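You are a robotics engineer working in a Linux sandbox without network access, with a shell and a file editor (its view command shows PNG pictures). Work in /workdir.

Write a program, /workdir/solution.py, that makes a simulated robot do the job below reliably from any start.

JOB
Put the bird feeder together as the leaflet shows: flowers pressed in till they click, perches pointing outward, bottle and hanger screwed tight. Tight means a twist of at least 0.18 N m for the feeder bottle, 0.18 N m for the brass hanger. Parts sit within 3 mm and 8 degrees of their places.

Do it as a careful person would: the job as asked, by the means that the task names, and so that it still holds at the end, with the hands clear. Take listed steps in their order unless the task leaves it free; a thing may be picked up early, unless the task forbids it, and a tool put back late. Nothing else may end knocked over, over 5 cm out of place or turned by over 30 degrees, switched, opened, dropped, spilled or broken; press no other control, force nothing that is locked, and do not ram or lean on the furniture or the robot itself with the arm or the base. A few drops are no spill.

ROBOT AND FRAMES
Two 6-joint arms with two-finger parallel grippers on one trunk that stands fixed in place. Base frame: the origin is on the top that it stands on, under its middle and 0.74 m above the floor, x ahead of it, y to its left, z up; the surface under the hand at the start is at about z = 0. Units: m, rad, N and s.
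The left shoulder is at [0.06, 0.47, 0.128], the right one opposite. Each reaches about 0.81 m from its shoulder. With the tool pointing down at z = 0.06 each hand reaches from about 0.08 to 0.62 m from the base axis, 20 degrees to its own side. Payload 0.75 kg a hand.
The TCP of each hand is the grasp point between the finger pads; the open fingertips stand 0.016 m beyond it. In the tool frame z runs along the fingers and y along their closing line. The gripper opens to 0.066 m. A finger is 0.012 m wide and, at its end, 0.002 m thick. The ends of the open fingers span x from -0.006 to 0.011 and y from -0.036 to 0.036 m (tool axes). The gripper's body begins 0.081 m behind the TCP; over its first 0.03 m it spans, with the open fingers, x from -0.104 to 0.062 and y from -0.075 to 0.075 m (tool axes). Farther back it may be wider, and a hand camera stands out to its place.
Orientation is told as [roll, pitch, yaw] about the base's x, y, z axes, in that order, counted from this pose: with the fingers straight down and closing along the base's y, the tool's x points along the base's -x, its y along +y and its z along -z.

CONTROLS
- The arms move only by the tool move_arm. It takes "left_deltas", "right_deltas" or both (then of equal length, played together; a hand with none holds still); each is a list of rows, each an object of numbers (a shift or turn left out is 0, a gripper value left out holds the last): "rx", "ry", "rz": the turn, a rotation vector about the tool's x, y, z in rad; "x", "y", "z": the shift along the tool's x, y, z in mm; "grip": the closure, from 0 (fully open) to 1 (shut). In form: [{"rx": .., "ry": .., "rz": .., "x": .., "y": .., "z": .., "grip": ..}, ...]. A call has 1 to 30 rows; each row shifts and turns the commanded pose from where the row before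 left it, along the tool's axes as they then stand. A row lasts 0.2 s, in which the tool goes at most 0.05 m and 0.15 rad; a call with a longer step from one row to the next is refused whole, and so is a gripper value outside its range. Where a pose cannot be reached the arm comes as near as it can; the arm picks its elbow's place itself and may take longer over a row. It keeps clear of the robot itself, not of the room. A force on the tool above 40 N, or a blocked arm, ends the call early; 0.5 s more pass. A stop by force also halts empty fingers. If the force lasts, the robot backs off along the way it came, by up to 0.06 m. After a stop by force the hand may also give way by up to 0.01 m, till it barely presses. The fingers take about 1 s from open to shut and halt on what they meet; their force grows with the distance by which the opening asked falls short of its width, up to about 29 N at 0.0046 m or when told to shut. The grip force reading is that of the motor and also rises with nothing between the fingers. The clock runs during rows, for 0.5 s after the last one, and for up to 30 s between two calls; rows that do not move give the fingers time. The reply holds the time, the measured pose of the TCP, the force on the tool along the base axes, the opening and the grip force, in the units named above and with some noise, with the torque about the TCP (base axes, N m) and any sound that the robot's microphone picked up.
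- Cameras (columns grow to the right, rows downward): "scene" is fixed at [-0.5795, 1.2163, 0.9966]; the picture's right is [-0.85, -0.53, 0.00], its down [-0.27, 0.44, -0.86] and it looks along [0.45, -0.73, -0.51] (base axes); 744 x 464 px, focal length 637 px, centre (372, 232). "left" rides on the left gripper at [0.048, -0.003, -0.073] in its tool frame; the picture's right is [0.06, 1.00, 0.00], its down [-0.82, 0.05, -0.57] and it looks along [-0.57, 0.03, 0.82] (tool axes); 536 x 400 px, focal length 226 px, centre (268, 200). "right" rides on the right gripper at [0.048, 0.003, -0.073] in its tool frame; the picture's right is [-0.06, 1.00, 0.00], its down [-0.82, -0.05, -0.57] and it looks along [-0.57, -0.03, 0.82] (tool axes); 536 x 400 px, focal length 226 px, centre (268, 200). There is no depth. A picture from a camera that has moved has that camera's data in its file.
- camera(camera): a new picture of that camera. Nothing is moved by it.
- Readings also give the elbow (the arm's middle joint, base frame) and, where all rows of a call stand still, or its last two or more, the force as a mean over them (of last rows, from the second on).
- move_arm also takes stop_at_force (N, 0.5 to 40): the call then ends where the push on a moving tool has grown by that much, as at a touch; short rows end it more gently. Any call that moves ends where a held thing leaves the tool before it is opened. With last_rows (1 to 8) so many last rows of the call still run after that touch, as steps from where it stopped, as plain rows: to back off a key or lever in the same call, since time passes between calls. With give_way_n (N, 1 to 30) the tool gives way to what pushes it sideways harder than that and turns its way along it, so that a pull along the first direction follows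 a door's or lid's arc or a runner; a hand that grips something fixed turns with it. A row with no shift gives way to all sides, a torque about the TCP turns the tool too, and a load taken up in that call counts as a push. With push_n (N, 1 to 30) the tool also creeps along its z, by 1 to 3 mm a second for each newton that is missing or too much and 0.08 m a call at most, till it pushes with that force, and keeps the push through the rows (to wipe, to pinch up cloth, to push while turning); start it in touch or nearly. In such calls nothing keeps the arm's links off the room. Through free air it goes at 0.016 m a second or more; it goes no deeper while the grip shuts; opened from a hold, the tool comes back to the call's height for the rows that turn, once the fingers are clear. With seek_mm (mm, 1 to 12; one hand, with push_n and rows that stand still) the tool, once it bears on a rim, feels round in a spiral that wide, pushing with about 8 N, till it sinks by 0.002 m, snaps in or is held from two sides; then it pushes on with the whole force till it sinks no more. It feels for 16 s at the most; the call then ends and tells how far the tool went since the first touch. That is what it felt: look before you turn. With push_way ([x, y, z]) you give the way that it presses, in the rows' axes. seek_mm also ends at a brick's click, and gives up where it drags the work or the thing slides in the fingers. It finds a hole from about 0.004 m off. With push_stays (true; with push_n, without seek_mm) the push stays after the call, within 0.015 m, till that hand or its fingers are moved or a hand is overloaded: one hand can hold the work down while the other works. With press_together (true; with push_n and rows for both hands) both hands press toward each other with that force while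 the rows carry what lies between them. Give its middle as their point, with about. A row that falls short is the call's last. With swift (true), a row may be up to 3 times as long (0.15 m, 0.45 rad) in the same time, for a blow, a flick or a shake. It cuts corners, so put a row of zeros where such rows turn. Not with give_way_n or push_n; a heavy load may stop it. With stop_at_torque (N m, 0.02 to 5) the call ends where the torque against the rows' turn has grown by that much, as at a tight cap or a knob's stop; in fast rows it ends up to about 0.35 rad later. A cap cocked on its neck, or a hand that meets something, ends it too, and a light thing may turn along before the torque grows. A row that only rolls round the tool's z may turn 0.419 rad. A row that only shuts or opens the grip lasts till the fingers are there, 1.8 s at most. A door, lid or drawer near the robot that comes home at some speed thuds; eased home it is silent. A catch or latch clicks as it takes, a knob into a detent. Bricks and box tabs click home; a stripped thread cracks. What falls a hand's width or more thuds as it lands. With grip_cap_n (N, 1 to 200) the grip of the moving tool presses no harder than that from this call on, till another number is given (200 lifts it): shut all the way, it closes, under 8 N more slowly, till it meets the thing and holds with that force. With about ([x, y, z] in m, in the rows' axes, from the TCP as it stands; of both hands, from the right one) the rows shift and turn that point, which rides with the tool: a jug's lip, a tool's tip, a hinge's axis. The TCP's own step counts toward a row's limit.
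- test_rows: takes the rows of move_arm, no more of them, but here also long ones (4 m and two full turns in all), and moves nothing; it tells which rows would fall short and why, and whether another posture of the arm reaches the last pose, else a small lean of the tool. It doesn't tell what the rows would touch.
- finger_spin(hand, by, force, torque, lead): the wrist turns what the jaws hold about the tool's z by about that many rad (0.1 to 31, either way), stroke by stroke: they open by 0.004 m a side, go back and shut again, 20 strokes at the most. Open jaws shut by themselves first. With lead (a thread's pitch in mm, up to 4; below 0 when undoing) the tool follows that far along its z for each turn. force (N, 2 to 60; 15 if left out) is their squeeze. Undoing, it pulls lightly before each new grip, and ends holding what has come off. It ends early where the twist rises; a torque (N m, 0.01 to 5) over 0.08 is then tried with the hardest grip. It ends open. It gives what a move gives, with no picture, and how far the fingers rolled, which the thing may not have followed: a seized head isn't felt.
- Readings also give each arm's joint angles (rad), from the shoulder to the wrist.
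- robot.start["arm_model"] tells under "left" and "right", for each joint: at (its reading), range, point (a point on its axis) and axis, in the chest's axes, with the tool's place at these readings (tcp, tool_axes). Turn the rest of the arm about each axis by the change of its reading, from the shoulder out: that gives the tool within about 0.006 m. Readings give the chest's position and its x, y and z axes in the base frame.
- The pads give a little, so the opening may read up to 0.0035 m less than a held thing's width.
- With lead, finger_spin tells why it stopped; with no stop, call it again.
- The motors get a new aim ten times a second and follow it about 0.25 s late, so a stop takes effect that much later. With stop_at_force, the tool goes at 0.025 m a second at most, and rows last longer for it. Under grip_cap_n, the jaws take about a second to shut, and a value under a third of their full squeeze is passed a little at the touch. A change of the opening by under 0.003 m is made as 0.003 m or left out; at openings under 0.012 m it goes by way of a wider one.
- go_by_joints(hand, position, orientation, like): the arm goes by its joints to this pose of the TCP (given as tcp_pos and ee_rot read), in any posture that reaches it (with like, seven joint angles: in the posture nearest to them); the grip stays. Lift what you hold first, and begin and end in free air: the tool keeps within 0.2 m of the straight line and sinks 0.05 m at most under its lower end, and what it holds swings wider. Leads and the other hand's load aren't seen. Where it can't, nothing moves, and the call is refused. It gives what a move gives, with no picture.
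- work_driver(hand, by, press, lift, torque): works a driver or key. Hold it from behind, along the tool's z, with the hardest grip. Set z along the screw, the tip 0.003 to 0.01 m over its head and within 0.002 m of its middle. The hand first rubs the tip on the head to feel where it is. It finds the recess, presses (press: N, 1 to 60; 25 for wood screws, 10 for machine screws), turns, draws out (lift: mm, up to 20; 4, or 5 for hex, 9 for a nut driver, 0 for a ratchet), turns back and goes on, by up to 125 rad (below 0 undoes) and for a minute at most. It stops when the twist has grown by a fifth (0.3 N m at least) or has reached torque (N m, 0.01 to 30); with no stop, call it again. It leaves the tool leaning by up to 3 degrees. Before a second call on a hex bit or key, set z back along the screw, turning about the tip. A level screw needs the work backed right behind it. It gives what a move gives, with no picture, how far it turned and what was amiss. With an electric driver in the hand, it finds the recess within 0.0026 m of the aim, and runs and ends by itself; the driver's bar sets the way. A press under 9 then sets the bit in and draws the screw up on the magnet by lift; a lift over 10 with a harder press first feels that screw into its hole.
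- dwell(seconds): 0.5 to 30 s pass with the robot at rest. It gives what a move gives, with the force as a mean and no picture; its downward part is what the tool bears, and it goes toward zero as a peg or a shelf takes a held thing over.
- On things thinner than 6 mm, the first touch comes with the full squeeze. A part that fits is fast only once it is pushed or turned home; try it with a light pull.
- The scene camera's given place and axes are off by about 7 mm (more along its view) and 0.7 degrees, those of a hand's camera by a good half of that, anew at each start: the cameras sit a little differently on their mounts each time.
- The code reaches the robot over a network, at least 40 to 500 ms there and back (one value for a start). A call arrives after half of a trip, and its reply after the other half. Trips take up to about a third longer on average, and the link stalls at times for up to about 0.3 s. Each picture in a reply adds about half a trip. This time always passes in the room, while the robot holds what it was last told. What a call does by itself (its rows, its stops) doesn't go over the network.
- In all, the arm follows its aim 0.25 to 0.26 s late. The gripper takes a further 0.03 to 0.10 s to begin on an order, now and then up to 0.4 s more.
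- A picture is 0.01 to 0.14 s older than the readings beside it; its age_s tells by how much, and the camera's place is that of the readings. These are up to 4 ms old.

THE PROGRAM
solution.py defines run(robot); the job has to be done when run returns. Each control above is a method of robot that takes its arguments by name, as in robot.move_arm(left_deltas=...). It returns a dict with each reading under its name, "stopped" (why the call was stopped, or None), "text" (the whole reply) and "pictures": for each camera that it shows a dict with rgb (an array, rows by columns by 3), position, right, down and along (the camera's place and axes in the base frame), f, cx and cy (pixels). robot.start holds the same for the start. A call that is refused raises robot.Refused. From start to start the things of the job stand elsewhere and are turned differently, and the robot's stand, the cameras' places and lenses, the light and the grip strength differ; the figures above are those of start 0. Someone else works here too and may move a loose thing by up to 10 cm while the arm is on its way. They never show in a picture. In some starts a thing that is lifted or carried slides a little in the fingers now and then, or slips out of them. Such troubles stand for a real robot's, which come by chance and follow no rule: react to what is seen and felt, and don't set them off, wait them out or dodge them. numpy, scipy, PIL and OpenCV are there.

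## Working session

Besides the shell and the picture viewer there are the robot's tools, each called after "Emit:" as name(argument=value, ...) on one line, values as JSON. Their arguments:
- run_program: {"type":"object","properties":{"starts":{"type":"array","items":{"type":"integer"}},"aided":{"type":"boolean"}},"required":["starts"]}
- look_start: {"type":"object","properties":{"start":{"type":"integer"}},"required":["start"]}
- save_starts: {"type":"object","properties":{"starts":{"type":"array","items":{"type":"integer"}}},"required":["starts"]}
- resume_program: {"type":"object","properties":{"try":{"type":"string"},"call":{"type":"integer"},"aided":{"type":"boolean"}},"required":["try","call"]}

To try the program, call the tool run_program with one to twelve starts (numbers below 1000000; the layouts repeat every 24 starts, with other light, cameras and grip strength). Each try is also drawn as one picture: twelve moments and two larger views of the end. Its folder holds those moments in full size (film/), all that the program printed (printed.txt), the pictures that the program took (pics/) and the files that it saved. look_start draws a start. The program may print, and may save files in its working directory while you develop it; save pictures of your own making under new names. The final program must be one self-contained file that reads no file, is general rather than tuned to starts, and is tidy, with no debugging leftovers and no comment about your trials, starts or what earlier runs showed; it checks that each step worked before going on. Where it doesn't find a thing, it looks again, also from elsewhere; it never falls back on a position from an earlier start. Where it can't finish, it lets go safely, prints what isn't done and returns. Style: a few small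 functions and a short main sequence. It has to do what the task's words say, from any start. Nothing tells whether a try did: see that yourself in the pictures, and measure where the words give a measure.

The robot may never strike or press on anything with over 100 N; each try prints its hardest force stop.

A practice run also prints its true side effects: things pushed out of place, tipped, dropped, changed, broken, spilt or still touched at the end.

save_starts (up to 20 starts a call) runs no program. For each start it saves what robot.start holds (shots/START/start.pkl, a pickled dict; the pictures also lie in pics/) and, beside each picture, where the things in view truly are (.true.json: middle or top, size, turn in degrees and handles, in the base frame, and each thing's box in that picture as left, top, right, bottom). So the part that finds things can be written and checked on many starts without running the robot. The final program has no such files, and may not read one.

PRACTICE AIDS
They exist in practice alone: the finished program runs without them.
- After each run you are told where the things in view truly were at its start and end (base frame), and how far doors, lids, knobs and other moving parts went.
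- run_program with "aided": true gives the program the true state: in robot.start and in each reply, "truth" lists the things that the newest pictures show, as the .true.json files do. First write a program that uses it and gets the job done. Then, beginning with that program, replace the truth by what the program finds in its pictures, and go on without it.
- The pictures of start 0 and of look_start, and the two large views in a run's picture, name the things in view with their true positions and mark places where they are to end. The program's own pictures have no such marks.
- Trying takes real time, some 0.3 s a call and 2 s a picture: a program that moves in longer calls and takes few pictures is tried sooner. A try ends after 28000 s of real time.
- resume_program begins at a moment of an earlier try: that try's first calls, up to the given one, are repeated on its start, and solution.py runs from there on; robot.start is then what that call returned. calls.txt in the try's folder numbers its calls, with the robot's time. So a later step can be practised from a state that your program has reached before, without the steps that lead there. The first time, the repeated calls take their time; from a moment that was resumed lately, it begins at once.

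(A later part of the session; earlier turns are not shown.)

```bash
cd /workdir; cat src/c_vision.py src/d_parts.py
```

```text
# ---------------------------------------------------------------- pictures

# Each colour is judged from log(red / green), log(blue / green) and brightness,
# after the picture is balanced so that the table top has a fixed colour.
TABLE = np.array([130, 162, 126], np.float32)
COLOURS = {
    "table": lambda r, b, v: ramp(abs(r + 0.21), 0.14, 0.08) * ramp(abs(b + 0.24), 0.14, 0.08),
    "red": lambda r, b, v: ramp(r, 0.2, 0.5) * ramp(b, -0.5, -0.3),
    "yellow": lambda r, b, v: (ramp(b + np.maximum(r, 0), -0.42, -0.7) * ramp(r, 0.7, 0.5)
                               * ramp(r, -0.3, -0.15)),
    "maroon": lambda r, b, v: ramp(r, 0.25, 0.5) * ramp(b, -0.9, -0.4),
    "brass": lambda r, b, v: ramp(b, -0.4, -0.7) * ramp(r, -0.2, 0),
    "black": lambda r, b, v: (ramp(v, 0.75, 0.5) * ramp(r - 0.35 * v, -0.36, -0.24)
                              * ramp(r, 0.45, 0.25) * ramp(b, -0.4, -0.2)),
    "white": lambda r, b, v: ramp(v, 0.3, 0.5) * ramp(r + b, -0.35, -0.15) * ramp(r, 0.3, 0.15),
    "green": lambda r, b, v: ramp(r, -0.28, -0.45),
    "wood": lambda r, b, v: (ramp(r, -0.08, 0.1) * ramp(r, 0.6, 0.45) * ramp(b, -0.95, -0.7)
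                             * ramp(b, -0.1, -0.2)),
    "dark": lambda r, b, v: ramp(v, 0.75, 0.25),
    "brightness": lambda r, b, v: v,
    "bottle": lambda r, b, v: np.maximum(ramp(b, -0.2, -0.09) * ramp(v, 0.45, 0.65),
                                         ramp(r, -0.15, -0.03) * ramp(b, -0.4, -0.25)),
}


def camera_pose(data):
    axes = Rotation.from_matrix(np.c_[data["right"], data["down"], data["along"]])
    return pose(data["position"], axes.as_rotvec())


def sample(image, pixels):
    pixels = pixels.astype(np.float32)
    return cv2.remap(image, pixels[..., 0], pixels[..., 1], cv2.INTER_LINEAR,
                     borderMode=cv2.BORDER_REPLICATE)


class Tones:
    def __init__(self, rgb, balance):
        self.rgb, self.balance = rgb, balance


@functools.lru_cache(16)
def colour_map(tones, name):
    r, g, b = cv2.split(cv2.GaussianBlur(np.float32(tones.rgb), (0, 0), 0.7) * tones.balance + 6)
    return COLOURS[name](np.log(r / g), np.log(b / g), np.maximum(np.maximum(r, g), b) / 168)


class Picture:
    """A hand camera's picture, with a mask of what must not be looked at."""

    def __init__(self, arm, data):
        self.arm, self.f = arm, data["f"]
        self.middle = np.array([data["cx"], data["cy"]]) - 0.5
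        self.reading = arm.joints_read(camera_pose(data) @ inv(arm.given_mount))
        self.opening = arm.opening
        self.rgb = np.ascontiguousarray(data["rgb"], np.uint8)
        self.size = self.rgb.shape[:2]
        some = self.rgb[::4, ::4].reshape(-1, 3)
        r, g, b = some.T
        top = some[(g > 1.08 * r) & (g > 1.03 * b) & (r > 0.6 * g) & (g > 60)]
        if len(top) > 300:
            arm.balance = np.float32(TABLE / np.median(top, axis=0))
        self.colour = functools.partial(colour_map, Tones(self.rgb, arm.balance))
        self.place()

    def place(self):
        """Work out the camera's pose with the arm's present calibration."""
        self.tool = self.arm.forward(self.reading + self.arm.offset)
        self.eye = self.tool @ self.arm.mount
        self.view = inv(self.eye)
        self.hidden = np.ones(self.size, np.uint8)
        self.hidden[2:-2, 2:-2] = 0
        fingers = finger(1, self.opening) + finger(-1, self.opening)
        self.hidden = self.without([(fingers, self.tool)]).hidden

    def project(self, points, T=np.eye(4)):
        p = apply(self.view @ T, points)
        return p[..., :2] / np.maximum(p[..., 2:], 0.001) * self.f + self.middle, p[..., 2]

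    def on_level(self, pixel, height):
        ray = self.eye[:3, :3] @ np.r_[(pixel - self.middle) / self.f, 1]
        return self.eye[:3, 3] + ray * (height - self.eye[2, 3]) / min(ray[2], -0.01)

    def silhouette(self, pieces, T):
        mask = np.zeros(self.size, np.uint8)
        for piece in pieces:
            pixels, depth = self.project(piece, T)
            if depth.min() > 0.005:
                hull = cv2.convexHull((16 * pixels).astype(np.int32))
                cv2.fillConvexPoly(mask, hull, 1, shift=4)
        return mask

    def without(self, bodies):
        """The same picture with some (pieces, pose) bodies masked out."""
        other = copy.copy(self)
        for pieces, T in bodies:
            other.hidden = other.hidden | cv2.dilate(self.silhouette(pieces, T), np.ones((5, 5)))
        return other

    def rim(self, corners, T):
        """Points along a convex figure's outline, and their outward normals in the picture."""
        pixels, depth = self.project(corners, T)
        if depth.min() < 0.01:
            return np.zeros((0, 3)), np.zeros((0, 2))
        i = cv2.convexHull(pixels.astype(np.float32), returnPoints=False).ravel()
        j = np.roll(i, -1)
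        sides = pixels[j] - pixels[i]
        lengths = norm(sides, axis=1) + 1e-9
        ends = np.cumsum(lengths)
        n = int(np.clip(ends[-1] / 2.5, 4, 400))
        along = (np.arange(n) + 0.5) * ends[-1] / n
        k = np.searchsorted(ends, along)
        i, j, t = i[k], j[k], 1 - (ends[k] - along) / lengths[k]
        t = t * depth[i] / (t * depth[i] + (1 - t) * depth[j])
        return (corners[i] + t[:, None] * (corners[j] - corners[i]),
                sides[k, ::-1] * (1, -1) / lengths[k, None])

    def shows(self, pixels):
        return sample(self.hidden, pixels[:, None])[:, 0] == 0

    def expected_edges(self, kind, T):
        """The outline and the marks of a part, as (colour, points, normals)."""
        points, normals = map(np.vstack, zip(*[self.rim(piece, T) for piece in kind.pieces]))
        if len(points):
            beside = self.project(points, T)[0] + 2 * normals
            free = sample(self.silhouette(kind.pieces, T), beside[:, None])[:, 0] == 0
            yield kind.colour, points[free], normals[free]
        eye = apply(inv(T), self.eye[:3, 3])
        for colour, corners in kind.marks:
            sight = eye - corners.mean(0)
            if sight[2] > 0.35 * norm(sight):
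                yield (colour, *self.rim(corners, T))

    def find_edges(self, colour, pixels, normals, reach):
        """Where a colour ends along each normal, and how clearly."""
        steps = np.arange(-reach - 2, reach + 2.1)
        c = sample(self.colour(colour), pixels[:, None] + steps[:, None] * normals[:, None])
        fall = (c[:, :-4] + c[:, 1:-3] - c[:, 3:-1] - c[:, 4:]) / 2
        best = np.argmax(fall * (1 - 0.4 * (steps[2:-2] / reach) ** 2), axis=1)
        edges = pixels + steps[best + 2, None] * normals
        for _ in range(2):
            across = np.arange(-2.25, 2.3, 0.5)[:, None] * normals[:, None]
            c = sample(self.rgb, edges[:, None] + across).astype(float)
            inner, outer = c[:, :2].mean(1, keepdims=True), c[:, -2:].mean(1, keepdims=True)
            share = ((c - outer) * (inner - outer)).sum(2) / (((inner - outer) ** 2).sum(2) + 1)
            edges = edges + (np.clip(share, 0, 1).sum(1, keepdims=True) / 2 - 2.5) * normals
        clear = ramp(fall[np.arange(len(best)), best], 0.15, 0.5)
        return edges, clear * self.shows(edges + 2 * normals)

    def match(self, kind, T, reach):
        """Points on a part's edges, their normals, where they show and how clearly."""
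        found = [(np.zeros((0, 3)), np.zeros((0, 2)), np.zeros((0, 2)), np.zeros(0))]
        for colour, points, normals in self.expected_edges(kind, T):
            pixels = self.project(points, T)[0]
            seen = self.shows(pixels + 2 * normals) if len(points) else np.zeros(0, bool)
            if seen.any():
                found.append((apply(T, points[seen]), normals[seen],
                              *self.find_edges(colour, pixels[seen], normals[seen], reach)))
        return found


class Fit:
    """A part's pose fitted to the edges in a picture.

    The pose may leave its first guess by about `spread` (shifts, then turns) in `frame`.
    `riders` are (kind, pose on the part) of other parts on top of it, lowest first; they hide
    some of its edges, and those that sit on it without play add their own.
    """

    def __init__(self, picture, kind, guess, spread, reach=8, frame=None, riders=()):
        frame = pose(apply(guess, kind.centre)) if frame is None else frame
        local, spread, change = inv(frame) @ guess, np.array(spread), np.zeros(6)
        self.picture, self.T = picture, guess
        layers = []
        for rider, seat in riders[::-1]:
            layers += [(picture, rider, seat)] if rider.firm else []
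            picture = picture.without([(rider.pieces, guess @ seat)])
        layers.append((picture, kind, np.eye(4)))
        for reach in [r for r in (24, 18, 12, 8, 5, 3, 3, 3) if r <= reach]:
            found = [edges for layer, each, seat in layers
                     for edges in layer.match(each, self.T @ seat, reach)]
            points, normals, edges, clear = map(np.concatenate, zip(*found))
            points = apply(inv(self.T), points)
            for _ in range(3):
                pixels, depth = picture.project(points, self.T)
                error = ((edges - pixels) * normals).sum(1)
                slope = np.c_[picture.f * normals, -((pixels - picture.middle) * normals).sum(1)]
                slope = slope / depth[:, None] @ (picture.view @ frame)[:3, :3]
                lever = apply(inv(frame) @ self.T, points) - change[:3]
                J = np.c_[slope, np.cross(lever, slope)]
                tolerance = np.maximum(max(reach / 2.5, 1.2), 0.5 * MM * picture.f / depth)
                weight = clear / (1 + (error / tolerance) ** 2) ** 2
                self.information = J.T @ (J * weight[:, None])
                stiff = reach / spread ** 2
                change += np.linalg.solve(self.information + np.diag(stiff),
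                                          J.T @ (weight * error) - stiff * change)
                self.T = frame @ pose(change[:3], change[3:]) @ local
        self.support = weight.sum()
        self.quality = self.support / (len(weight) + 5)


# ---------------------------------------------------------------- the parts

UPRIGHT, ON_SIDE = np.eye(4), turned(Y, 90 * DEG)
PAD = np.array([3, 0, 12]) * MM         # where the fingers bear on a part, in the tool's axes
ROUND = 99                              # how often a round part repeats in a full turn
GAP = 6 * MM                            # room beside each finger before it closes


class Grasp:
    """A pose of the tool in a part's axes, with how unwelcome it is and if it serves to fit it."""

    def __init__(self, T, width, cost, fits):
        self.T, self.width, self.cost, self.fits = T, width, cost, fits
        self.opening = min(width + 2 * GAP, WIDEST)


def grasps(height, width, leans, spins=(0,), cost=0, fits=True, shift=(0, 0, 0), axis=UPRIGHT):
    """Grasps across an axis: from the top, or leaning about the closing line (mm, degrees)."""
    return [Grasp(axis @ pose(height * MM * Z, spin * Z) @ turned(Y, lean * DEG) @ DOWN
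                  @ pose(np.array(shift) * MM - PAD), width * MM, cost, fits)
            for spin in spins for lean in leans]


class Kind:
    """A kind of part: its looks, the ways it lies or may be put down, and its grasps."""

    def __init__(self, name, count, colour, pieces, grasps, marks=(), rests=(UPRIGHT,),
                 stands=(UPRIGHT,), repeats=ROUND, brightness=(0, 9), squeeze=200, firm=False):
        self.name, self.count, self.colour, self.brightness = name, count, colour, brightness
        self.pieces, self.marks, self.repeats, self.firm = pieces, marks, repeats, firm
        self.rests, self.stands, self.grasps, self.squeeze = rests, stands, grasps, squeeze
        self.spins = turned(Z, around(24 if repeats == ROUND else 1))
        self.corners = np.vstack(pieces)
        self.centre = (self.corners.min(0) + self.corners.max(0)) / 2
        self.radius = norm(self.corners - self.centre, axis=1).max()
        self.skin = skin(pieces, self.radius / 5)

    def headings(self, rest, n):
        """The part lying like this, at those of n turns about the vertical that differ."""
        different = n // self.repeats if abs(rest[2, 2]) > 0.99 else n
        return turned(Z, around(n)[:max(different, 1)]) @ rest

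    def grounded(self, T, place=None):
        """The pose let down onto the table, with the part's centre over a place if given."""
        shift = np.zeros(T.shape[:-2] + (3,))
        shift[..., 2] = -apply(T, self.corners)[..., 2].min(-1)
        if place is not None:
            shift[..., :2] = place[:2] - apply(T, self.centre)[..., :2]
        return pose(shift) @ T

    def settled(self, T):
        """The poses into which the part rocks when it is let go at some poses."""
        ups = np.array([(rest @ turn)[2, :3] for rest in self.rests for turn in turned(Z, around(2))])
        up = (T[:, :3, :3] @ ups[(T[:, 2, :3] @ ups.T).argmax(1), :, None])[..., 0]
        centre = pose(apply(T, self.centre))
        return self.grounded(centre @ pose(turn=np.cross(up, Z)) @ inv(centre) @ T)


def resting(up):
    """The turn that brings a direction of a part to the top."""
    axis = np.cross(up, Z)
    return turned(axis / norm(axis), np.arccos(up[2] / norm(up)))


def copies(poses, *pieces):
    return [apply(T, piece) for T in poses for piece in pieces]


PORTS = turned(Z, around(4)) @ pose(50 * MM * X)
SOCKETS = turned(Z, around(4)) @ pose(80 * MM * X)
FLIPS, CROSSWISE = around(2), around(2) + 90 * DEG
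ON_AXIS, SHALLOW = (3, 0, 0), (0, 0, -3)

DISH = Kind(
    "dish", 1, "red",
    [lathe((65, 0), (70, 11.5), (70, 20.3), (65.8, 25), n=72), lathe((15, 25), (15, 42), (13, 44))]
    + copies(PORTS, lathe((9, 25), (9, 35.5)))
    + copies(SOCKETS, box((-20, 9), (-9, 9), (5.7, 24.6))),
    grasps(37, 31, range(-45, 46, 15), around(4))
    + grasps(37, 31, (-15, 0, 15), around(4) + 45 * DEG),
    [("dark", mark) for mark in [lathe((10.55, 44))] + copies(PORTS, lathe((4.22, 34.1)))
     + copies(SOCKETS, box((-4.25, 4.25), (-4.25, 4.25), (23,)))], repeats=4)
FLOWER = Kind(
    "flower", 4, "yellow",
    [lathe((13.95, 16.6), (13.95, 25)), lathe((8.45, 9.3), (8.45, 16.6)),
     lathe((2.7, 0), (3.9, 1.2), (3.9, 9.3), n=12)],
    grasps(21, 27, (-15, 0, 15)) + grasps(21, 27, (-15, 0, 15), cost=2, shift=SHALLOW)
    + grasps(21, 27, (-45, -30, 30, 45), fits=False)
    + grasps(21, 27, (-30, 30), cost=2, fits=False, shift=SHALLOW)
    + grasps(21, 27, (-90, -65, 65, 90), cost=1, fits=False)
    + grasps(16, 27, (-135, -130, 130, 135), cost=1, fits=False),
    [("maroon", lathe((3.45, 25)))],
    [UPRIGHT, turned(Y, 57 * DEG), ON_SIDE, turned(Y, 180 * DEG)],
    [UPRIGHT, turned(Y, 85 * DEG)], brightness=(0.93, 9), firm=True)
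PERCH = Kind(
    "perch", 4, "black",
    [box((-7.7, 7.7), (-7.7, 7.7), (13, 28.7)), box((-4, 4), (-4, 4), (0.5, 13)),
     box((7, 34), (-2.35, 2.35), (16.3, 20.5)),
     apply(pose((0.0342, 0, 0.0182), 90 * DEG * X), lathe((2.8, -22), (2.8, 22), n=12))],
    grasps(21, 15.6, [*range(-135, 46, 15), 135]) + grasps(21, 15.6, range(-45, 136, 15), [np.pi])
    + grasps(24.5, 15.6, (-30, 0, 30), FLIPS, 2)
    + grasps(27, 15.6, (-55, -45, 45, 55), CROSSWISE, 2, shift=SHALLOW)
    + grasps(33, 5.6, (-20, 0, 20), CROSSWISE, 1, False, axis=pose(18.2 * MM * Z) @ ON_SIDE),
    rests=[turned(Y, 26 * DEG), UPRIGHT, resting(X), resting((0.33, 0.94, 0)),
           resting((0.33, -0.94, 0)), turned(Y, 166 * DEG)],
    stands=[turned(Y, 26 * DEG), resting(X)], repeats=1)
SEAL = Kind(
    "seal", 1, "white", ring((24, 0), (24, 8.5), (17.5, 8.5), (16.5, 7.5), (16.5, 0)),
    grasps(5.5, 48, (-15, 0, 15)) + grasps(7, 48, (-30, 30), cost=1), squeeze=6)
BOTTLE = Kind(
    "bottle", 1, "bottle",
    [lathe((22.7, 0), (22.7, 16)), lathe((19, 16), (19, 21)),
     lathe((19, 21), (28, 34.5), (29, 38.5), (29, 106), (27.4, 114), (18.7, 122)),
     lathe((17.8, 122), (17.8, 126.3)), lathe((3.5, 126), (3.5, 157), n=12)],
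    grasps(99, 58, [0], shift=ON_AXIS) + grasps(90, 58, (-60, -50, -40, 40, 50, 60), fits=False)
    + grasps(72, 58, (-115, -90, 90, 115), fits=False),
    [("red", lathe((17.8, 122), (17.8, 126.3)))], [ON_SIDE, UPRIGHT], [UPRIGHT, ON_SIDE], firm=True)
MOAT = Kind(
    "moat", 1, "green", [lathe((27, 0), (27, 18.1), n=40), lathe((8.5, 10), (8.5, 21.2))],
    grasps(11, 54, range(-30, 16, 15)) + grasps(11, 54, (-60, -45, 30, 45, 60), fits=False),
    [("dark", lathe((4.4, 21.2))), ("dark", lathe((23.8, 18.1), n=40))],
    [UPRIGHT, ON_SIDE], squeeze=15, firm=True)
HANGER = Kind(
    "hanger", 1, "brass",
    [lathe((13, 0), (13, 14.7), (10.4, 17.3))]
    + copies([pose(31.75 * MM * Z, 90 * DEG * X)],
             *ring(*zip(12.25 + 2.2 * np.cos(around(6)), 2.2 * np.sin(around(6))), n=12)),
    grasps(8, 26, [0], FLIPS, shift=ON_AXIS)
    + grasps(9, 26, (-75, -65, -55, 55, 65, 75), CROSSWISE, fits=False)
    + grasps(8, 26, (-135, -108, -90, 90, 108, 135), CROSSWISE, fits=False)
    + grasps(9, 26, (-108, -70, 70, 108), np.radians([72, 108, 252, 288]), 1, False),
    rests=[turned(X, 108 * DEG), UPRIGHT], stands=turned(X, np.radians([0, 15, 28, 108, -108])),
    repeats=2, brightness=(0, 1.1))
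SPOT = Kind(        # a place to touch with the fingertips
    "spot", 1, "red", [box((-1, 1), (-1, 1), (0, 1))], grasps(4.4, 0, range(-40, 41, 20)))
LOOSE = [BOTTLE, MOAT, SEAL, FLOWER, HANGER, PERCH]
```

```bash
cd /workdir; cat src/e_world.py src/f_look.py
```

```text
# ---------------------------------------------------------------- what is on the table

ON_TABLE = (4 * MM, 4 * MM, 1.5 * MM, 2 * DEG, 2 * DEG, 8 * DEG)
STANDING = (6 * MM, 6 * MM, 1 * MM, 0.5 * DEG, 0.5 * DEG, 8 * DEG)
ANYWHERE = (10 * MM, 10 * MM, 10 * MM, 5 * DEG, 5 * DEG, 8 * DEG)
PEG = 12.5 * MM                         # a perch may hang this far over a board's edge
SITE_RADIUS = 0.125                     # the room that the finished feeder needs
POST = lathe((40, 0), (40, 600))
FEET = pose([(0.06, 0.47, 0), (0.06, -0.47, 0)])
ROBOT = [lathe((55, 0), (55, 45))] + copies(
    FEET, lathe((108, 0), (108, 22)), lathe((70, 0), (70, 170)), box((-210, 0), (-75, 75), (0, 75)))
GUARDED = copies(       # the arms refuse to come any nearer to their own feet
    FEET, lathe((90, 0), (90, 170)), box((-210, 0), (-110, 110), (0, 150)))
WRIST = [box((-22, 22), (-77, 77), (-108, -60)), box((-38, 63), (-22, 22), (-110, -72)),
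         apply(pose((-0.097, 0, -0.089), 25 * DEG * Y), box((0, 60), (-27, 27), (-33, 0))),
         lathe((42, -240), (42, -100), n=8)]


def blade_edges(opening_mm):
    blades = [finger(side, opening_mm * MM)[0] for side in (1, -1)]
    return np.reshape([np.linspace(blade[:4], blade[4:], 14) for blade in blades], (-1, 3))


@functools.lru_cache(None)
def hand_points(opening_mm):
    """Points on the hand's surface in the tool's axes."""
    (blade, root), (blade2, root2) = (finger(side, opening_mm * MM) for side in (1, -1))
    tips = skin([blade, blade2], 4 * MM)
    return np.vstack([blade_edges(opening_mm), tips[tips[:, 2] > 0.008],
                      skin([blade, blade2, root, root2], 13 * MM), skin(WRIST, 22 * MM)])


class Relief:
    """The height of everything on the table, on a millimetre grid, widened by a margin."""
    CORNER = np.array([-0.25, -0.85])

    def __init__(self, pieces, margin_mm):
        heights = np.zeros((1700, 1200), np.float32)
        for piece in sorted(pieces, key=lambda piece: piece[:, 2].max()):
            cells = np.round((piece[:, :2] - self.CORNER) / MM).astype(np.int32)
            cv2.fillConvexPoly(heights, cv2.convexHull(cells), float(piece[:, 2].max()))
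        size = (2 * margin_mm + 1,) * 2
        self.heights = cv2.dilate(heights, cv2.getStructuringElement(cv2.MORPH_ELLIPSE, size))

    def cells(self, points):
        cells = ((points[..., :2] - self.CORNER) / MM + 0.5).astype(int)
        return cells[..., 1].clip(0, 1699), cells[..., 0].clip(0, 1199)

    def under(self, points):
        return self.heights[self.cells(points)]

    def room(self, points):
        """Level distances of points from the nearest thing."""
        free = (self.heights == 0).astype(np.uint8)
        return cv2.distanceTransform(free, cv2.DIST_L2, 5)[self.cells(points)] * MM

    def clearance(self, points):
        return (points[..., 2] - self.under(points)).min(-1)

    def arm_clearance(self, arm, q, points):
        """How far the forearm and some points that ride with the tool stay above things.

        The farther a point is from the fingertips, the more headroom it is given.
        """
        elbow, wrist, tool = (arm.base @ T for T in chain(q))
        forearm = np.linspace(elbow[..., :3, 3], wrist[..., :3, 3], 9, axis=-2)[..., 3:, :]
        forearm = np.concatenate([forearm + 0.03 * (side - Z) for side in (X, -X, Y, -Y)], -2)
        riding = apply(tool, points) - np.outer(0.06 * np.maximum(0.01 - points[:, 2], 0), Z)
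        return np.minimum(self.clearance(riding), self.clearance(forearm))


class Part:
    """A part's pose, with the support of the edges that gave it (0: a mere guess)."""

    def __init__(self, kind, T, support=0):
        self.kind, self.T, self.support = kind, T, support
        self.votes = 0      # how much the colours in all pictures speak for it

    @property
    def place(self):
        return apply(self.T, self.kind.centre)

    @property
    def body(self):
        return self.kind.pieces, self.T


def colour_within(picture, kind, T):
    """How well each pixel where a part should show has the part's colour."""
    return picture.colour(kind.colour)[picture.silhouette(kind.pieces, T) > picture.hidden]


def merit(fit, kind):
    """How strongly colour and edges speak for a fit; 0 if they do not."""
    colour = colour_within(fit.picture, kind, fit.T)
    if fit.quality < 0.42 or not len(colour) or colour.mean() < 1 - 0.7 * fit.quality:
        return 0
    return max((colour - 0.4).sum() * fit.quality, 0)


def slide_onto(picture, kind, T, votes):
    """Shift a pose level with the table to where its silhouette collects the most votes."""
    mask = picture.silhouette(kind.pieces, T)
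    x, y, w, h = cv2.boundingRect(mask)
    if min(w, h) < 3:
        return 0, T
    slack = int(0.5 * max(w, h))
    window = cv2.getRectSubPix(votes, (w + 2 * slack, h + 2 * slack),
                               (x + (w - 1) / 2, y + (h - 1) / 2))
    scores = cv2.matchTemplate(window, mask[y:y + h, x:x + w].astype(np.float32), cv2.TM_CCORR)
    _, score, _, best = cv2.minMaxLoc(scores)
    centre = apply(T, kind.centre)
    pixel = picture.project(centre)[0] + best - slack
    return score, pose(picture.on_level(pixel, centre[2]) - centre) @ T


def recognise(picture, kind, place, floor=0, spread=ON_TABLE, likely=None):
    """The best fit of a part that lies near a place; a likely pose is given a head start."""
    votes = (2 * picture.colour(kind.colour) - 1) * (picture.hidden == 0)
    guesses = []
    for rest in kind.rests:
        poses = raised(kind.grounded(kind.headings(rest, 48 if kind is DISH else 24), place), floor)
        slid = [slide_onto(picture, kind, T, votes) for T in poses]
        slid.sort(key=lambda guess: -guess[0])
        opposite = [guess for guess in slid[2:] if norm(rotvec(inv(slid[0][1]) @ guess[1])) > 2.5]
        guesses += slid[:2] + opposite[:1]
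    guesses = [T for score, T in sorted(guesses, key=lambda guess: -guess[0])[:6] if score > 0]
    if likely is not None and norm(apply(likely, kind.centre) - place) < kind.radius:
        guesses.append(likely)
    fits = []
    for T in guesses:
        size = kind.radius * picture.f / picture.project(kind.centre, T)[1]
        fit = Fit(picture, kind, T, spread, max(size / 4, 5))
        fit.merit = merit(fit, kind) * (1.12 if T is likely else 1)
        fits += [fit] if fit.merit else []
    return max(fits, key=lambda fit: fit.merit, default=None)


def blobs(picture, kind):
    """Places on the table where a patch of a part's colour and rough size shows."""
    mask = ((picture.colour(kind.colour) > 0.5) > picture.hidden).astype(np.uint8)
    mask = cv2.morphologyEx(mask, cv2.MORPH_CLOSE, np.ones((3, 3)))
    n, labels, stats, middles = cv2.connectedComponentsWithStats(mask)
    for label in range(1, n):
        place = picture.on_level(middles[label], 0.015)
        scale = picture.project(place)[1] / picture.f / kind.radius
        if (0.2 < stats[label, cv2.CC_STAT_AREA] * scale ** 2 < 9
                and 0 < place[0] < 0.75 and abs(place[1]) < 0.68):
            brightness = np.median(picture.colour("brightness")[labels == label])
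            if kind.brightness[0] < brightness < kind.brightness[1]:
                yield place


def dish_guesses(picture):
    """Rough poses at which the dish covers much red and little table, whatever is on it."""
    votes = (picture.colour("red") - picture.colour("table")) * (picture.hidden == 0)
    for place in blobs(picture, DISH):
        for _ in range(2):
            poses = DISH.grounded(DISH.headings(UPRIGHT, 48), place)
            T = max((slide_onto(picture, DISH, T, votes) for T in poses), key=lambda guess: guess[0])[1]
            place = T[:3, 3]
        yield T


def find_holders(pictures):
    """The wooden boards, from a map of the table pieced together from pictures."""
    x, y = np.meshgrid(np.arange(0, 0.65, 0.003), np.arange(-0.65, 0.65, 0.003))
    points = np.dstack([x, y, np.full(x.shape, 0.017)])
    votes = np.zeros(x.shape)
    for picture in pictures:
        pixels = picture.project(points)[0]
        votes += (sample(picture.colour("wood"), pixels) - 0.4) * (sample(picture.hidden, pixels) == 0)
    wood = cv2.morphologyEx((votes > 0).astype(np.uint8), cv2.MORPH_CLOSE, np.ones((5, 5)))
    n, labels = cv2.connectedComponents(cv2.morphologyEx(wood, cv2.MORPH_OPEN, np.ones((11, 11))))
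    for label in range(1, n):
        frame = cv2.minAreaRect(points[labels == label][:, :2].astype(np.float32))
        if 0.07 < min(frame[1]) and max(frame[1]) < 0.25:
            yield np.array([(x, y, z) for x, y in cv2.boxPoints(frame) for z in (0, 0.018)])


def find_leaflet(pictures):
    """The leaflet, which leans back from its lower edge, as a row of boxes."""
    x, y, yaw = np.mgrid[0.35:0.8:0.01, -0.4:0.4:0.02, -0.5:0.51:0.07].reshape(3, -1)
    poses = pose(np.c_[x, y, 0 * x], np.outer(yaw, Z))
    across = np.linspace(-0.2, 0.2, 7)
    sheet = [(0.45 * up, side, 0.89 * up) for up in (0.008, 0.025, 0.06) for side in across]
    beside = [(-gap, side, 0) for gap in (0.008, 0.025) for side in across]
    beside += [(0.45 * up, side, 0.89 * up) for up in (0.008, 0.025, 0.06) for side in (-0.225, 0.225)]
    signs = np.r_[np.ones(len(sheet)), -np.ones(len(beside))]
    votes = np.zeros(len(poses))
    for picture in pictures:
        paper = (picture.colour("white") - picture.colour("table") + 1) * (picture.hidden == 0)
        paper = paper + picture.hidden - 1
        votes += sample(paper, picture.project(np.array(sheet + beside), poses)[0]) @ signs
    steps = [box((x - 15, 215), (-225, 225), (0, min(2 * x + 30, 280))) for x in range(0, 140, 15)]
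    return copies([poses[votes.argmax()]], *steps)


class World:
    """The two arms and all that is known of the table."""

    def __init__(self, robot):
        self.robot = robot
        self.arms = [Arm(robot, "left"), Arm(robot, "right")]
        self.arms[0].other, self.arms[1].other = self.arms[::-1]
        self.holders, self.leaflet = [], []
        self.dish = None
        self.site = None    # where the feeder is to be built
        self.loose = []     # parts on the table or in a hand
        self.fitted = []    # (kind, pose on the dish) of the parts that are in their places
        self.slack = None   # the kind of a fitted part that is not screwed tight yet
        self.setbacks = 0   # in the present step; each one makes the hands look from elsewhere
        self.attempt = []   # the tool pose at which the present try grips or sets down, if any
        self.mishaps = []   # such poses of the tries that failed, which plans then avoid

    def feeder(self):
        """The parts that are on the dish."""
        return [Part(kind, self.dish.T @ T) for kind, T in self.fitted]

    def relief(self, margin_mm, *leave_out, post=True):
        parts = list(self.loose)
        if self.dish and self.dish not in leave_out:
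            parts += [self.dish] + self.feeder()
        pieces = ROBOT + GUARDED + [POST] * post + self.holders + self.leaflet
        for part in parts:
            if part not in leave_out:
                pieces += copies([part.T], *part.kind.pieces)
        return Relief(pieces, margin_mm)

    def lacks(self, kind):
        """How many parts of a kind the feeder still lacks."""
        return kind.count - [fitted for fitted, _ in self.fitted].count(kind)

    def see_dish(self, picture):
        """Fit the dish and what is on it where it is thought to be, or else wherever it shows."""
        def refined(T):
            level = pose(T[:3, 3] * (1, 1, 0), np.arctan2(T[1, 0], T[0, 0]) * Z)
            reach = 24 if picture.eye[2, 3] < 0.16 else 12
            return Fit(picture, DISH, level, STANDING, reach, riders=self.fitted)

        picture = picture.without([part.body for part in self.loose])
        turns = [0] if self.lacks(BOTTLE) else np.arange(-30, 46, 15) * DEG   # screwing may turn it
        fits = [refined(self.dish.T @ turned(Z, turn)) for turn in turns if self.dish]
        if not self.dish:
            fits = [recognise(picture, DISH, place, spread=ANYWHERE) for place in blobs(picture, DISH)]
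        elif all(fit.quality < 0.35 for fit in fits):
            fits += [refined(T @ quarter) for T in dish_guesses(picture) for quarter in turned(Z, around(4))]
        fits = [fit for fit in fits if fit and fit.quality > 0.3 and fit.support > 60]
        return max(fits, key=lambda fit: fit.support, default=None)

    def track(self, picture, part):
        """Check a loose part against a picture: True if seen, False if gone, None if unclear."""
        kind = part.kind
        pixels, depth = picture.project(kind.skin, part.T)
        if depth.min() < 0.02 or picture.shows(pixels).mean() < 0.45:
            return None
        fit = Fit(picture, kind, part.T, ON_TABLE, max(0.007 * picture.f / depth.mean(), 5))
        if merit(fit, kind):
            if fit.support > 0.7 * part.support:
                part.T, part.support = fit.T, fit.support
            return True
        return False if colour_within(picture, kind, part.T).mean() < 0.45 else None

    def search(self, picture, kind, likely):
        """Fits of the parts of a kind that show in a picture and are not known yet."""
        known = self.loose + self.feeder() + ([self.dish] if kind is BOTTLE else [])
        if kind in (FLOWER, HANGER):    # these may lie inside the seal
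            known = [part for part in known if part.kind is not SEAL]
        fixed = ROBOT + [POST] + self.leaflet
        picture = picture.without([part.body for part in known] + [(fixed, UPRIGHT)])
        relief = Relief(self.holders + copies([self.dish.T], DISH.pieces[0]), 5)
        for place in blobs(picture, kind):
            top = float(relief.under(place))
            floors = {0, top, max(top - PEG, 0) if kind is PERCH else 0}
            for _ in range(kind.count):
                fits = [recognise(picture, kind, place, floor, likely=likely) for floor in floors]
                fits = sorted((fit for fit in fits if fit and fit.support > 15), key=lambda fit: fit.merit)
                if not fits:
                    break
                yield from fits
                picture = picture.without([(kind.pieces, fits[-1].T)])

    def update(self, pictures, sought=None):
        """Bring the loose parts up to date with some pictures; gives the newly found ones."""
        held = [arm.held.part for arm in self.arms if arm.held]
        for picture in pictures:
            self.loose = [part for part in self.loose
                          if part in held or self.track(picture, part) is not False]
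        known = list(self.loose)
        for kind in filter(self.lacks, LOOSE):
            # From above, these two look much the same when reversed, so a known pose is preferred.
            likely = sought.T if sought and sought.kind is kind and kind in (PERCH, BOTTLE) else None
            fits = [fit for picture in pictures for fit in self.search(picture, kind, likely)]
            found = [Part(kind, fit.T, fit.support) for fit in fits]
            parts = [part for part in self.loose if part.kind is kind]
            for picture, part in itertools.product(pictures, parts + found):
                colour = colour_within(picture, kind, part.T)
                part.votes += (colour - 0.4).sum() / (len(colour) + 200)
            for new, _ in sorted(zip(found, fits), key=lambda both: -both[0].votes ** 3 * both[1].merit):
                rivals = [part for part in parts + found if norm(part.place - new.place) < kind.radius]
                if not any(part in parts or 0.65 * part.votes > abs(new.votes) for part in rivals):
                    parts.append(new)
            parts.sort(key=lambda part: (part not in held, -part.votes))
            self.loose = [part for part in self.loose if part.kind is not kind]
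            self.loose += parts[:self.lacks(kind)]
        return [part for part in self.loose if part not in known]

    def renew(self, pictures, part):
        """Forget a loose part and find it afresh in some pictures; None if it does not show."""
        self.loose = [other for other in self.loose if other is not part]
        found = [new for new in self.update(pictures, part) if new.kind is part.kind]
        return min(found, key=lambda new: norm(new.place - part.place), default=None)


# ---------------------------------------------------------------- moving about and looking

SWEEP_SHIFTS = (0, 0.04, -0.04, 0.02)


def riding_points(arm):
    """Points on the hand and on what it holds, in the tool's axes."""
    points = hand_points(round(arm.opening / MM))
    if arm.held:
        points = np.vstack([points, apply(arm.held.T, arm.held.part.kind.skin)])
    return points


def route(arm, relief, goal):
    """Joint path to a pose: up, across as low as is clear, and down."""
    start, points, routes = arm.tool, riding_points(arm), []
    for level in min(start[2, 3], goal[2, 3]) + np.arange(0, 0.4, 0.02):
        legs = []
        for T in (start, goal):
            rise = max(level - T[2, 3], 0)
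            lifts = np.linspace(0, rise, int(rise / 0.025 + 1.99))
            q = arm.inverse(pose(np.outer(lifts, Z)) @ T)[0]
            legs.append(q.clip(LOWEST + arm.offset - 0.03, HIGHEST + arm.offset + 0.03))
        n = int(np.abs(legs[1][-1] - legs[0][-1]).max() / 0.03) + 2
        across = np.linspace(legs[0][-1], legs[1][-1], n)
        clearance = relief.arm_clearance(arm, across, points).min()
        pace = 3 if arm.held else 4
        routes.append((min(clearance, 0.02), -level,
                       np.vstack([legs[0][1:], across[pace:-1:pace], legs[1][::-1]])))
        if clearance > 0.02:
            break
    return max(routes, key=lambda route: route[:2])[2]


def travel(world, arm, goal):
    """Take a hand to a pose in free air; an idle other hand in its way goes home first."""
    other = arm.other
    if not other.held and other.miss(other.home) > 0.05:
        go(world, other, other.home)
    go(world, arm, goal)


def go(world, arm, goal):
    relief = world.relief(10, arm.held and arm.held.part, post=False)
    for lift in (0.01, 0.03, 0.03):
        if not arm.aim_known or (arm.played > 250 and not arm.held):
            arm.jump(arm.inverse(raised(arm.tool, lift))[0])
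        arm.trim *= 0.5
        path = route(arm, relief, goal)
        if arm.follow(path) and arm.miss(arm.forward(path[-1])) < 0.02:
            return
        arm.aim_known = False
    raise Setback(f"the {arm.name} arm is blocked on its way")


def viewpoints(world, arm, point, distance, headroom):
    """Free tool poses from which a point shows ahead of the fingers, with their joint angles."""
    leans = pose(turn=[(0, 0, 0)] + [(lean * np.cos(a), lean * np.sin(a), 0)
                                     for lean in (15 * DEG, 30 * DEG, 45 * DEG) for a in around(8)])
    turns = (leans[:, None] @ turned(Z, around(16)) @ DOWN).reshape(-1, 4, 4)
    sight = np.array([-np.sin(16 * DEG), 0, np.cos(16 * DEG)])
    poses = pose(point) @ turns @ pose(-arm.mount[:3, 3] - distance * sight)
    q, room = arm.inverse(poses)
    slant = np.arccos(np.clip(-turns[:, 2, :3] @ sight, -1, 1))
    free = (room > 0.1) & (slant < 45 * DEG) & (np.abs(q[:, 3]) < 1.3)
    free[free] = world.relief(20).arm_clearance(arm, q[free], hand_points(66)) > headroom
    return poses[free], q[free], slant[free]


def look_at(world, point, distance, nth=0, slant=0):
    """A picture of a point, from the best place or from the nth of some other good ones."""
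    choices = []
    for farther in (0, 0.05, 0.12):
        for arm in [arm for arm in world.arms if not arm.held]:
            for T, q, angle in zip(*viewpoints(world, arm, point, distance + farther, 0.03)):
                cost = 3 * abs(angle - slant) + 0.15 * np.abs(q - arm.q).sum() + 20 * farther
                choices.append((cost, arm, T))
    if not choices:
        raise Setback("there is no place to look from")
    choices.sort(key=lambda choice: choice[0])
    _, arm, T = choices[(11 * nth + 7 * world.setbacks) % len(choices)]
    arm.grip(WIDEST)
    travel(world, arm, T)
    return arm.picture()


def sweep(world, shift=0.0):
    """Pictures of the whole table from above."""
    pictures = []
    for arm in world.arms:
        arm.grip(WIDEST)
        side = np.sign(arm.base[1, 3]) * (0.25 + shift)
        for x, pitch in ((0.06, 0), (0.19, 0), (0.32, 0), (0.4, 8), (0.42, 24)):
            travel(world, arm, pose((x + shift, side, 0.31), -pitch * DEG * Y) @ DOWN)
            pictures.append(arm.picture())
    return pictures


def calibrate(world, pictures):
    """Find joint offsets and camera mounts that make pictures agree on the dish; gives those."""
    def assume(x):
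        for arm, values in zip(world.arms, x[:24].reshape(2, 12)):
            arm.offset, arm.mount = values[:6], arm.given_mount @ pose(values[6:9], values[9:])
        world.dish.T = pose(x[24:27], x[27] * Z)

    def errors(x, sightings):
        assume(x)
        rows = []
        for arm, reading, seen, weights in sightings:
            miss = inv(arm.forward(reading + arm.offset) @ arm.mount @ seen) @ world.dish.T
            row = weights @ np.r_[miss[:3, 3], rotvec(miss)]
            rows.append(row / (1 + row @ row / 25) ** 0.25)
        return np.concatenate(rows + [x / usual])

    usual = np.r_[([0.012, 0.008, 0.008, 0.05, 0.015, 0.07] + [0.003] * 3 + [0.005] * 3) * 2,
                  10, 10, 0.0005, 100]
    blur = np.diag([0.15 * MM] * 3 + [0.0015] * 3) ** 2
    x = np.r_[np.zeros(24), world.dish.T[:3, 3], np.arctan2(*world.dish.T[1::-1, 0])]
    for reach in (24, 12, 8):
        sightings = []
        for picture in pictures:
            fit = Fit(picture, DISH, world.dish.T, ANYWHERE, reach, world.dish.T)
            if fit.quality > 0.45 and fit.support > 80:
                doubt = 0.3 * inv(fit.information + np.eye(6)) + blur
                sightings.append((picture.arm, picture.reading, picture.view @ fit.T,
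                                  np.linalg.cholesky(inv(doubt)).T))
        x = least_squares(errors, x, args=(sightings,), x_scale=0.01, max_nfev=15).x
        assume(x)
        for picture in pictures:
            picture.place()
    fits = [Fit(picture, DISH, world.dish.T, ANYWHERE, 8, world.dish.T) for picture in pictures]
    return [fit.picture for fit in fits
            if fit.quality > 0.45 and norm((fit.T - world.dish.T)[:3, 3]) < 4 * MM]


def dish_views(world, arm, n):
    """Pictures of the dish from postures that differ as much as they can."""
    poses, q, _ = map(np.concatenate, zip(*[
        viewpoints(world, arm, world.dish.place, distance, 0.08) for distance in (0.2, 0.25, 0.3)]))
    chosen = [np.argmin(norm(q - np.median(q, axis=0), axis=1))]
    while len(chosen) < n:
        chosen.append(norm((q[:, None] - q[chosen]) * (2, 1, 1, 1, 1.5, 0.5), axis=2).min(1).argmax())
    for i in sorted(chosen, key=lambda i: q[i, 5]):
        travel(world, arm, poses[i])
        yield arm.picture()


def survey(world):
    """Find the dish, calibrate both arms on it, and find all else."""
    world.dish = None
    pictures = sweep(world, SWEEP_SHIFTS[world.setbacks % len(SWEEP_SHIFTS)])
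    fits = list(filter(None, [world.see_dish(picture) for picture in pictures]))
    if not fits:
        raise Setback("the dish is not to be seen")
    world.dish = Part(DISH, max(fits, key=lambda fit: fit.support).T)
    world.leaflet = find_leaflet(pictures)
    calibrate(world, pictures)
    views = [view for arm in world.arms for view in dish_views(world, arm, 7)]
    if len(set(views) - set(calibrate(world, pictures + views))) > 2:
        raise Setback("the pictures do not agree on where the dish is")
    world.leaflet = find_leaflet(pictures + views)
    world.holders = list(find_holders(pictures + views))
    world.update(pictures + views)


def find_dish(world):
    """Look for the dish where it was last seen, then from farther off, then everywhere."""
    def pictures():
        for nth, distance in enumerate((0.22, 0.3, 0.3) if world.lacks(BOTTLE) else (0.34,) * 3):
            yield look_at(world, world.dish.place, distance, nth)
        yield from sweep(world)

    for picture in pictures():
        if fit := world.see_dish(picture):
            world.dish.T = fit.T
            return picture
    raise Setback("the dish is not to be seen")


def inspect(world, part):
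    """Find a loose part anew from close by; None if it is no longer near its place."""
    slants = (40 * DEG, 0) if part.kind is PERCH else (0,)
    for nth, farther in enumerate((0, 0.12, 0)):
        place, distance = part.place, 0.13 + 1.5 * part.kind.radius + farther
        part = world.renew([look_at(world, place, distance, nth, slant) for slant in slants], part) or part
        if part in world.loose and not farther and norm(part.place - place) < 0.04:
            break
    return part if part in world.loose else None


def find(world, kind):
    """The loose part of a kind to take next, just seen from close by.

    Parts next to the dish come first, then those that lie awkwardly, while most seats are free.
    """
    for shift in SWEEP_SHIFTS:
        for _ in range(kind.count + 1):
            parts = [part for part in world.loose if part.kind is kind]
            if parts:
                part = min(parts, key=lambda part: (
                    norm(part.place - world.dish.place) > SITE_RADIUS,
                    min(effort(world, part, part.T[None]).min(), 9) - 2 * (tilt(part.T) > 1)))
                if part := inspect(world, part):
                    return part
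        find_dish(world)
        world.update(sweep(world, shift))
    raise Trouble(f"no {kind.name} is to be found")
```

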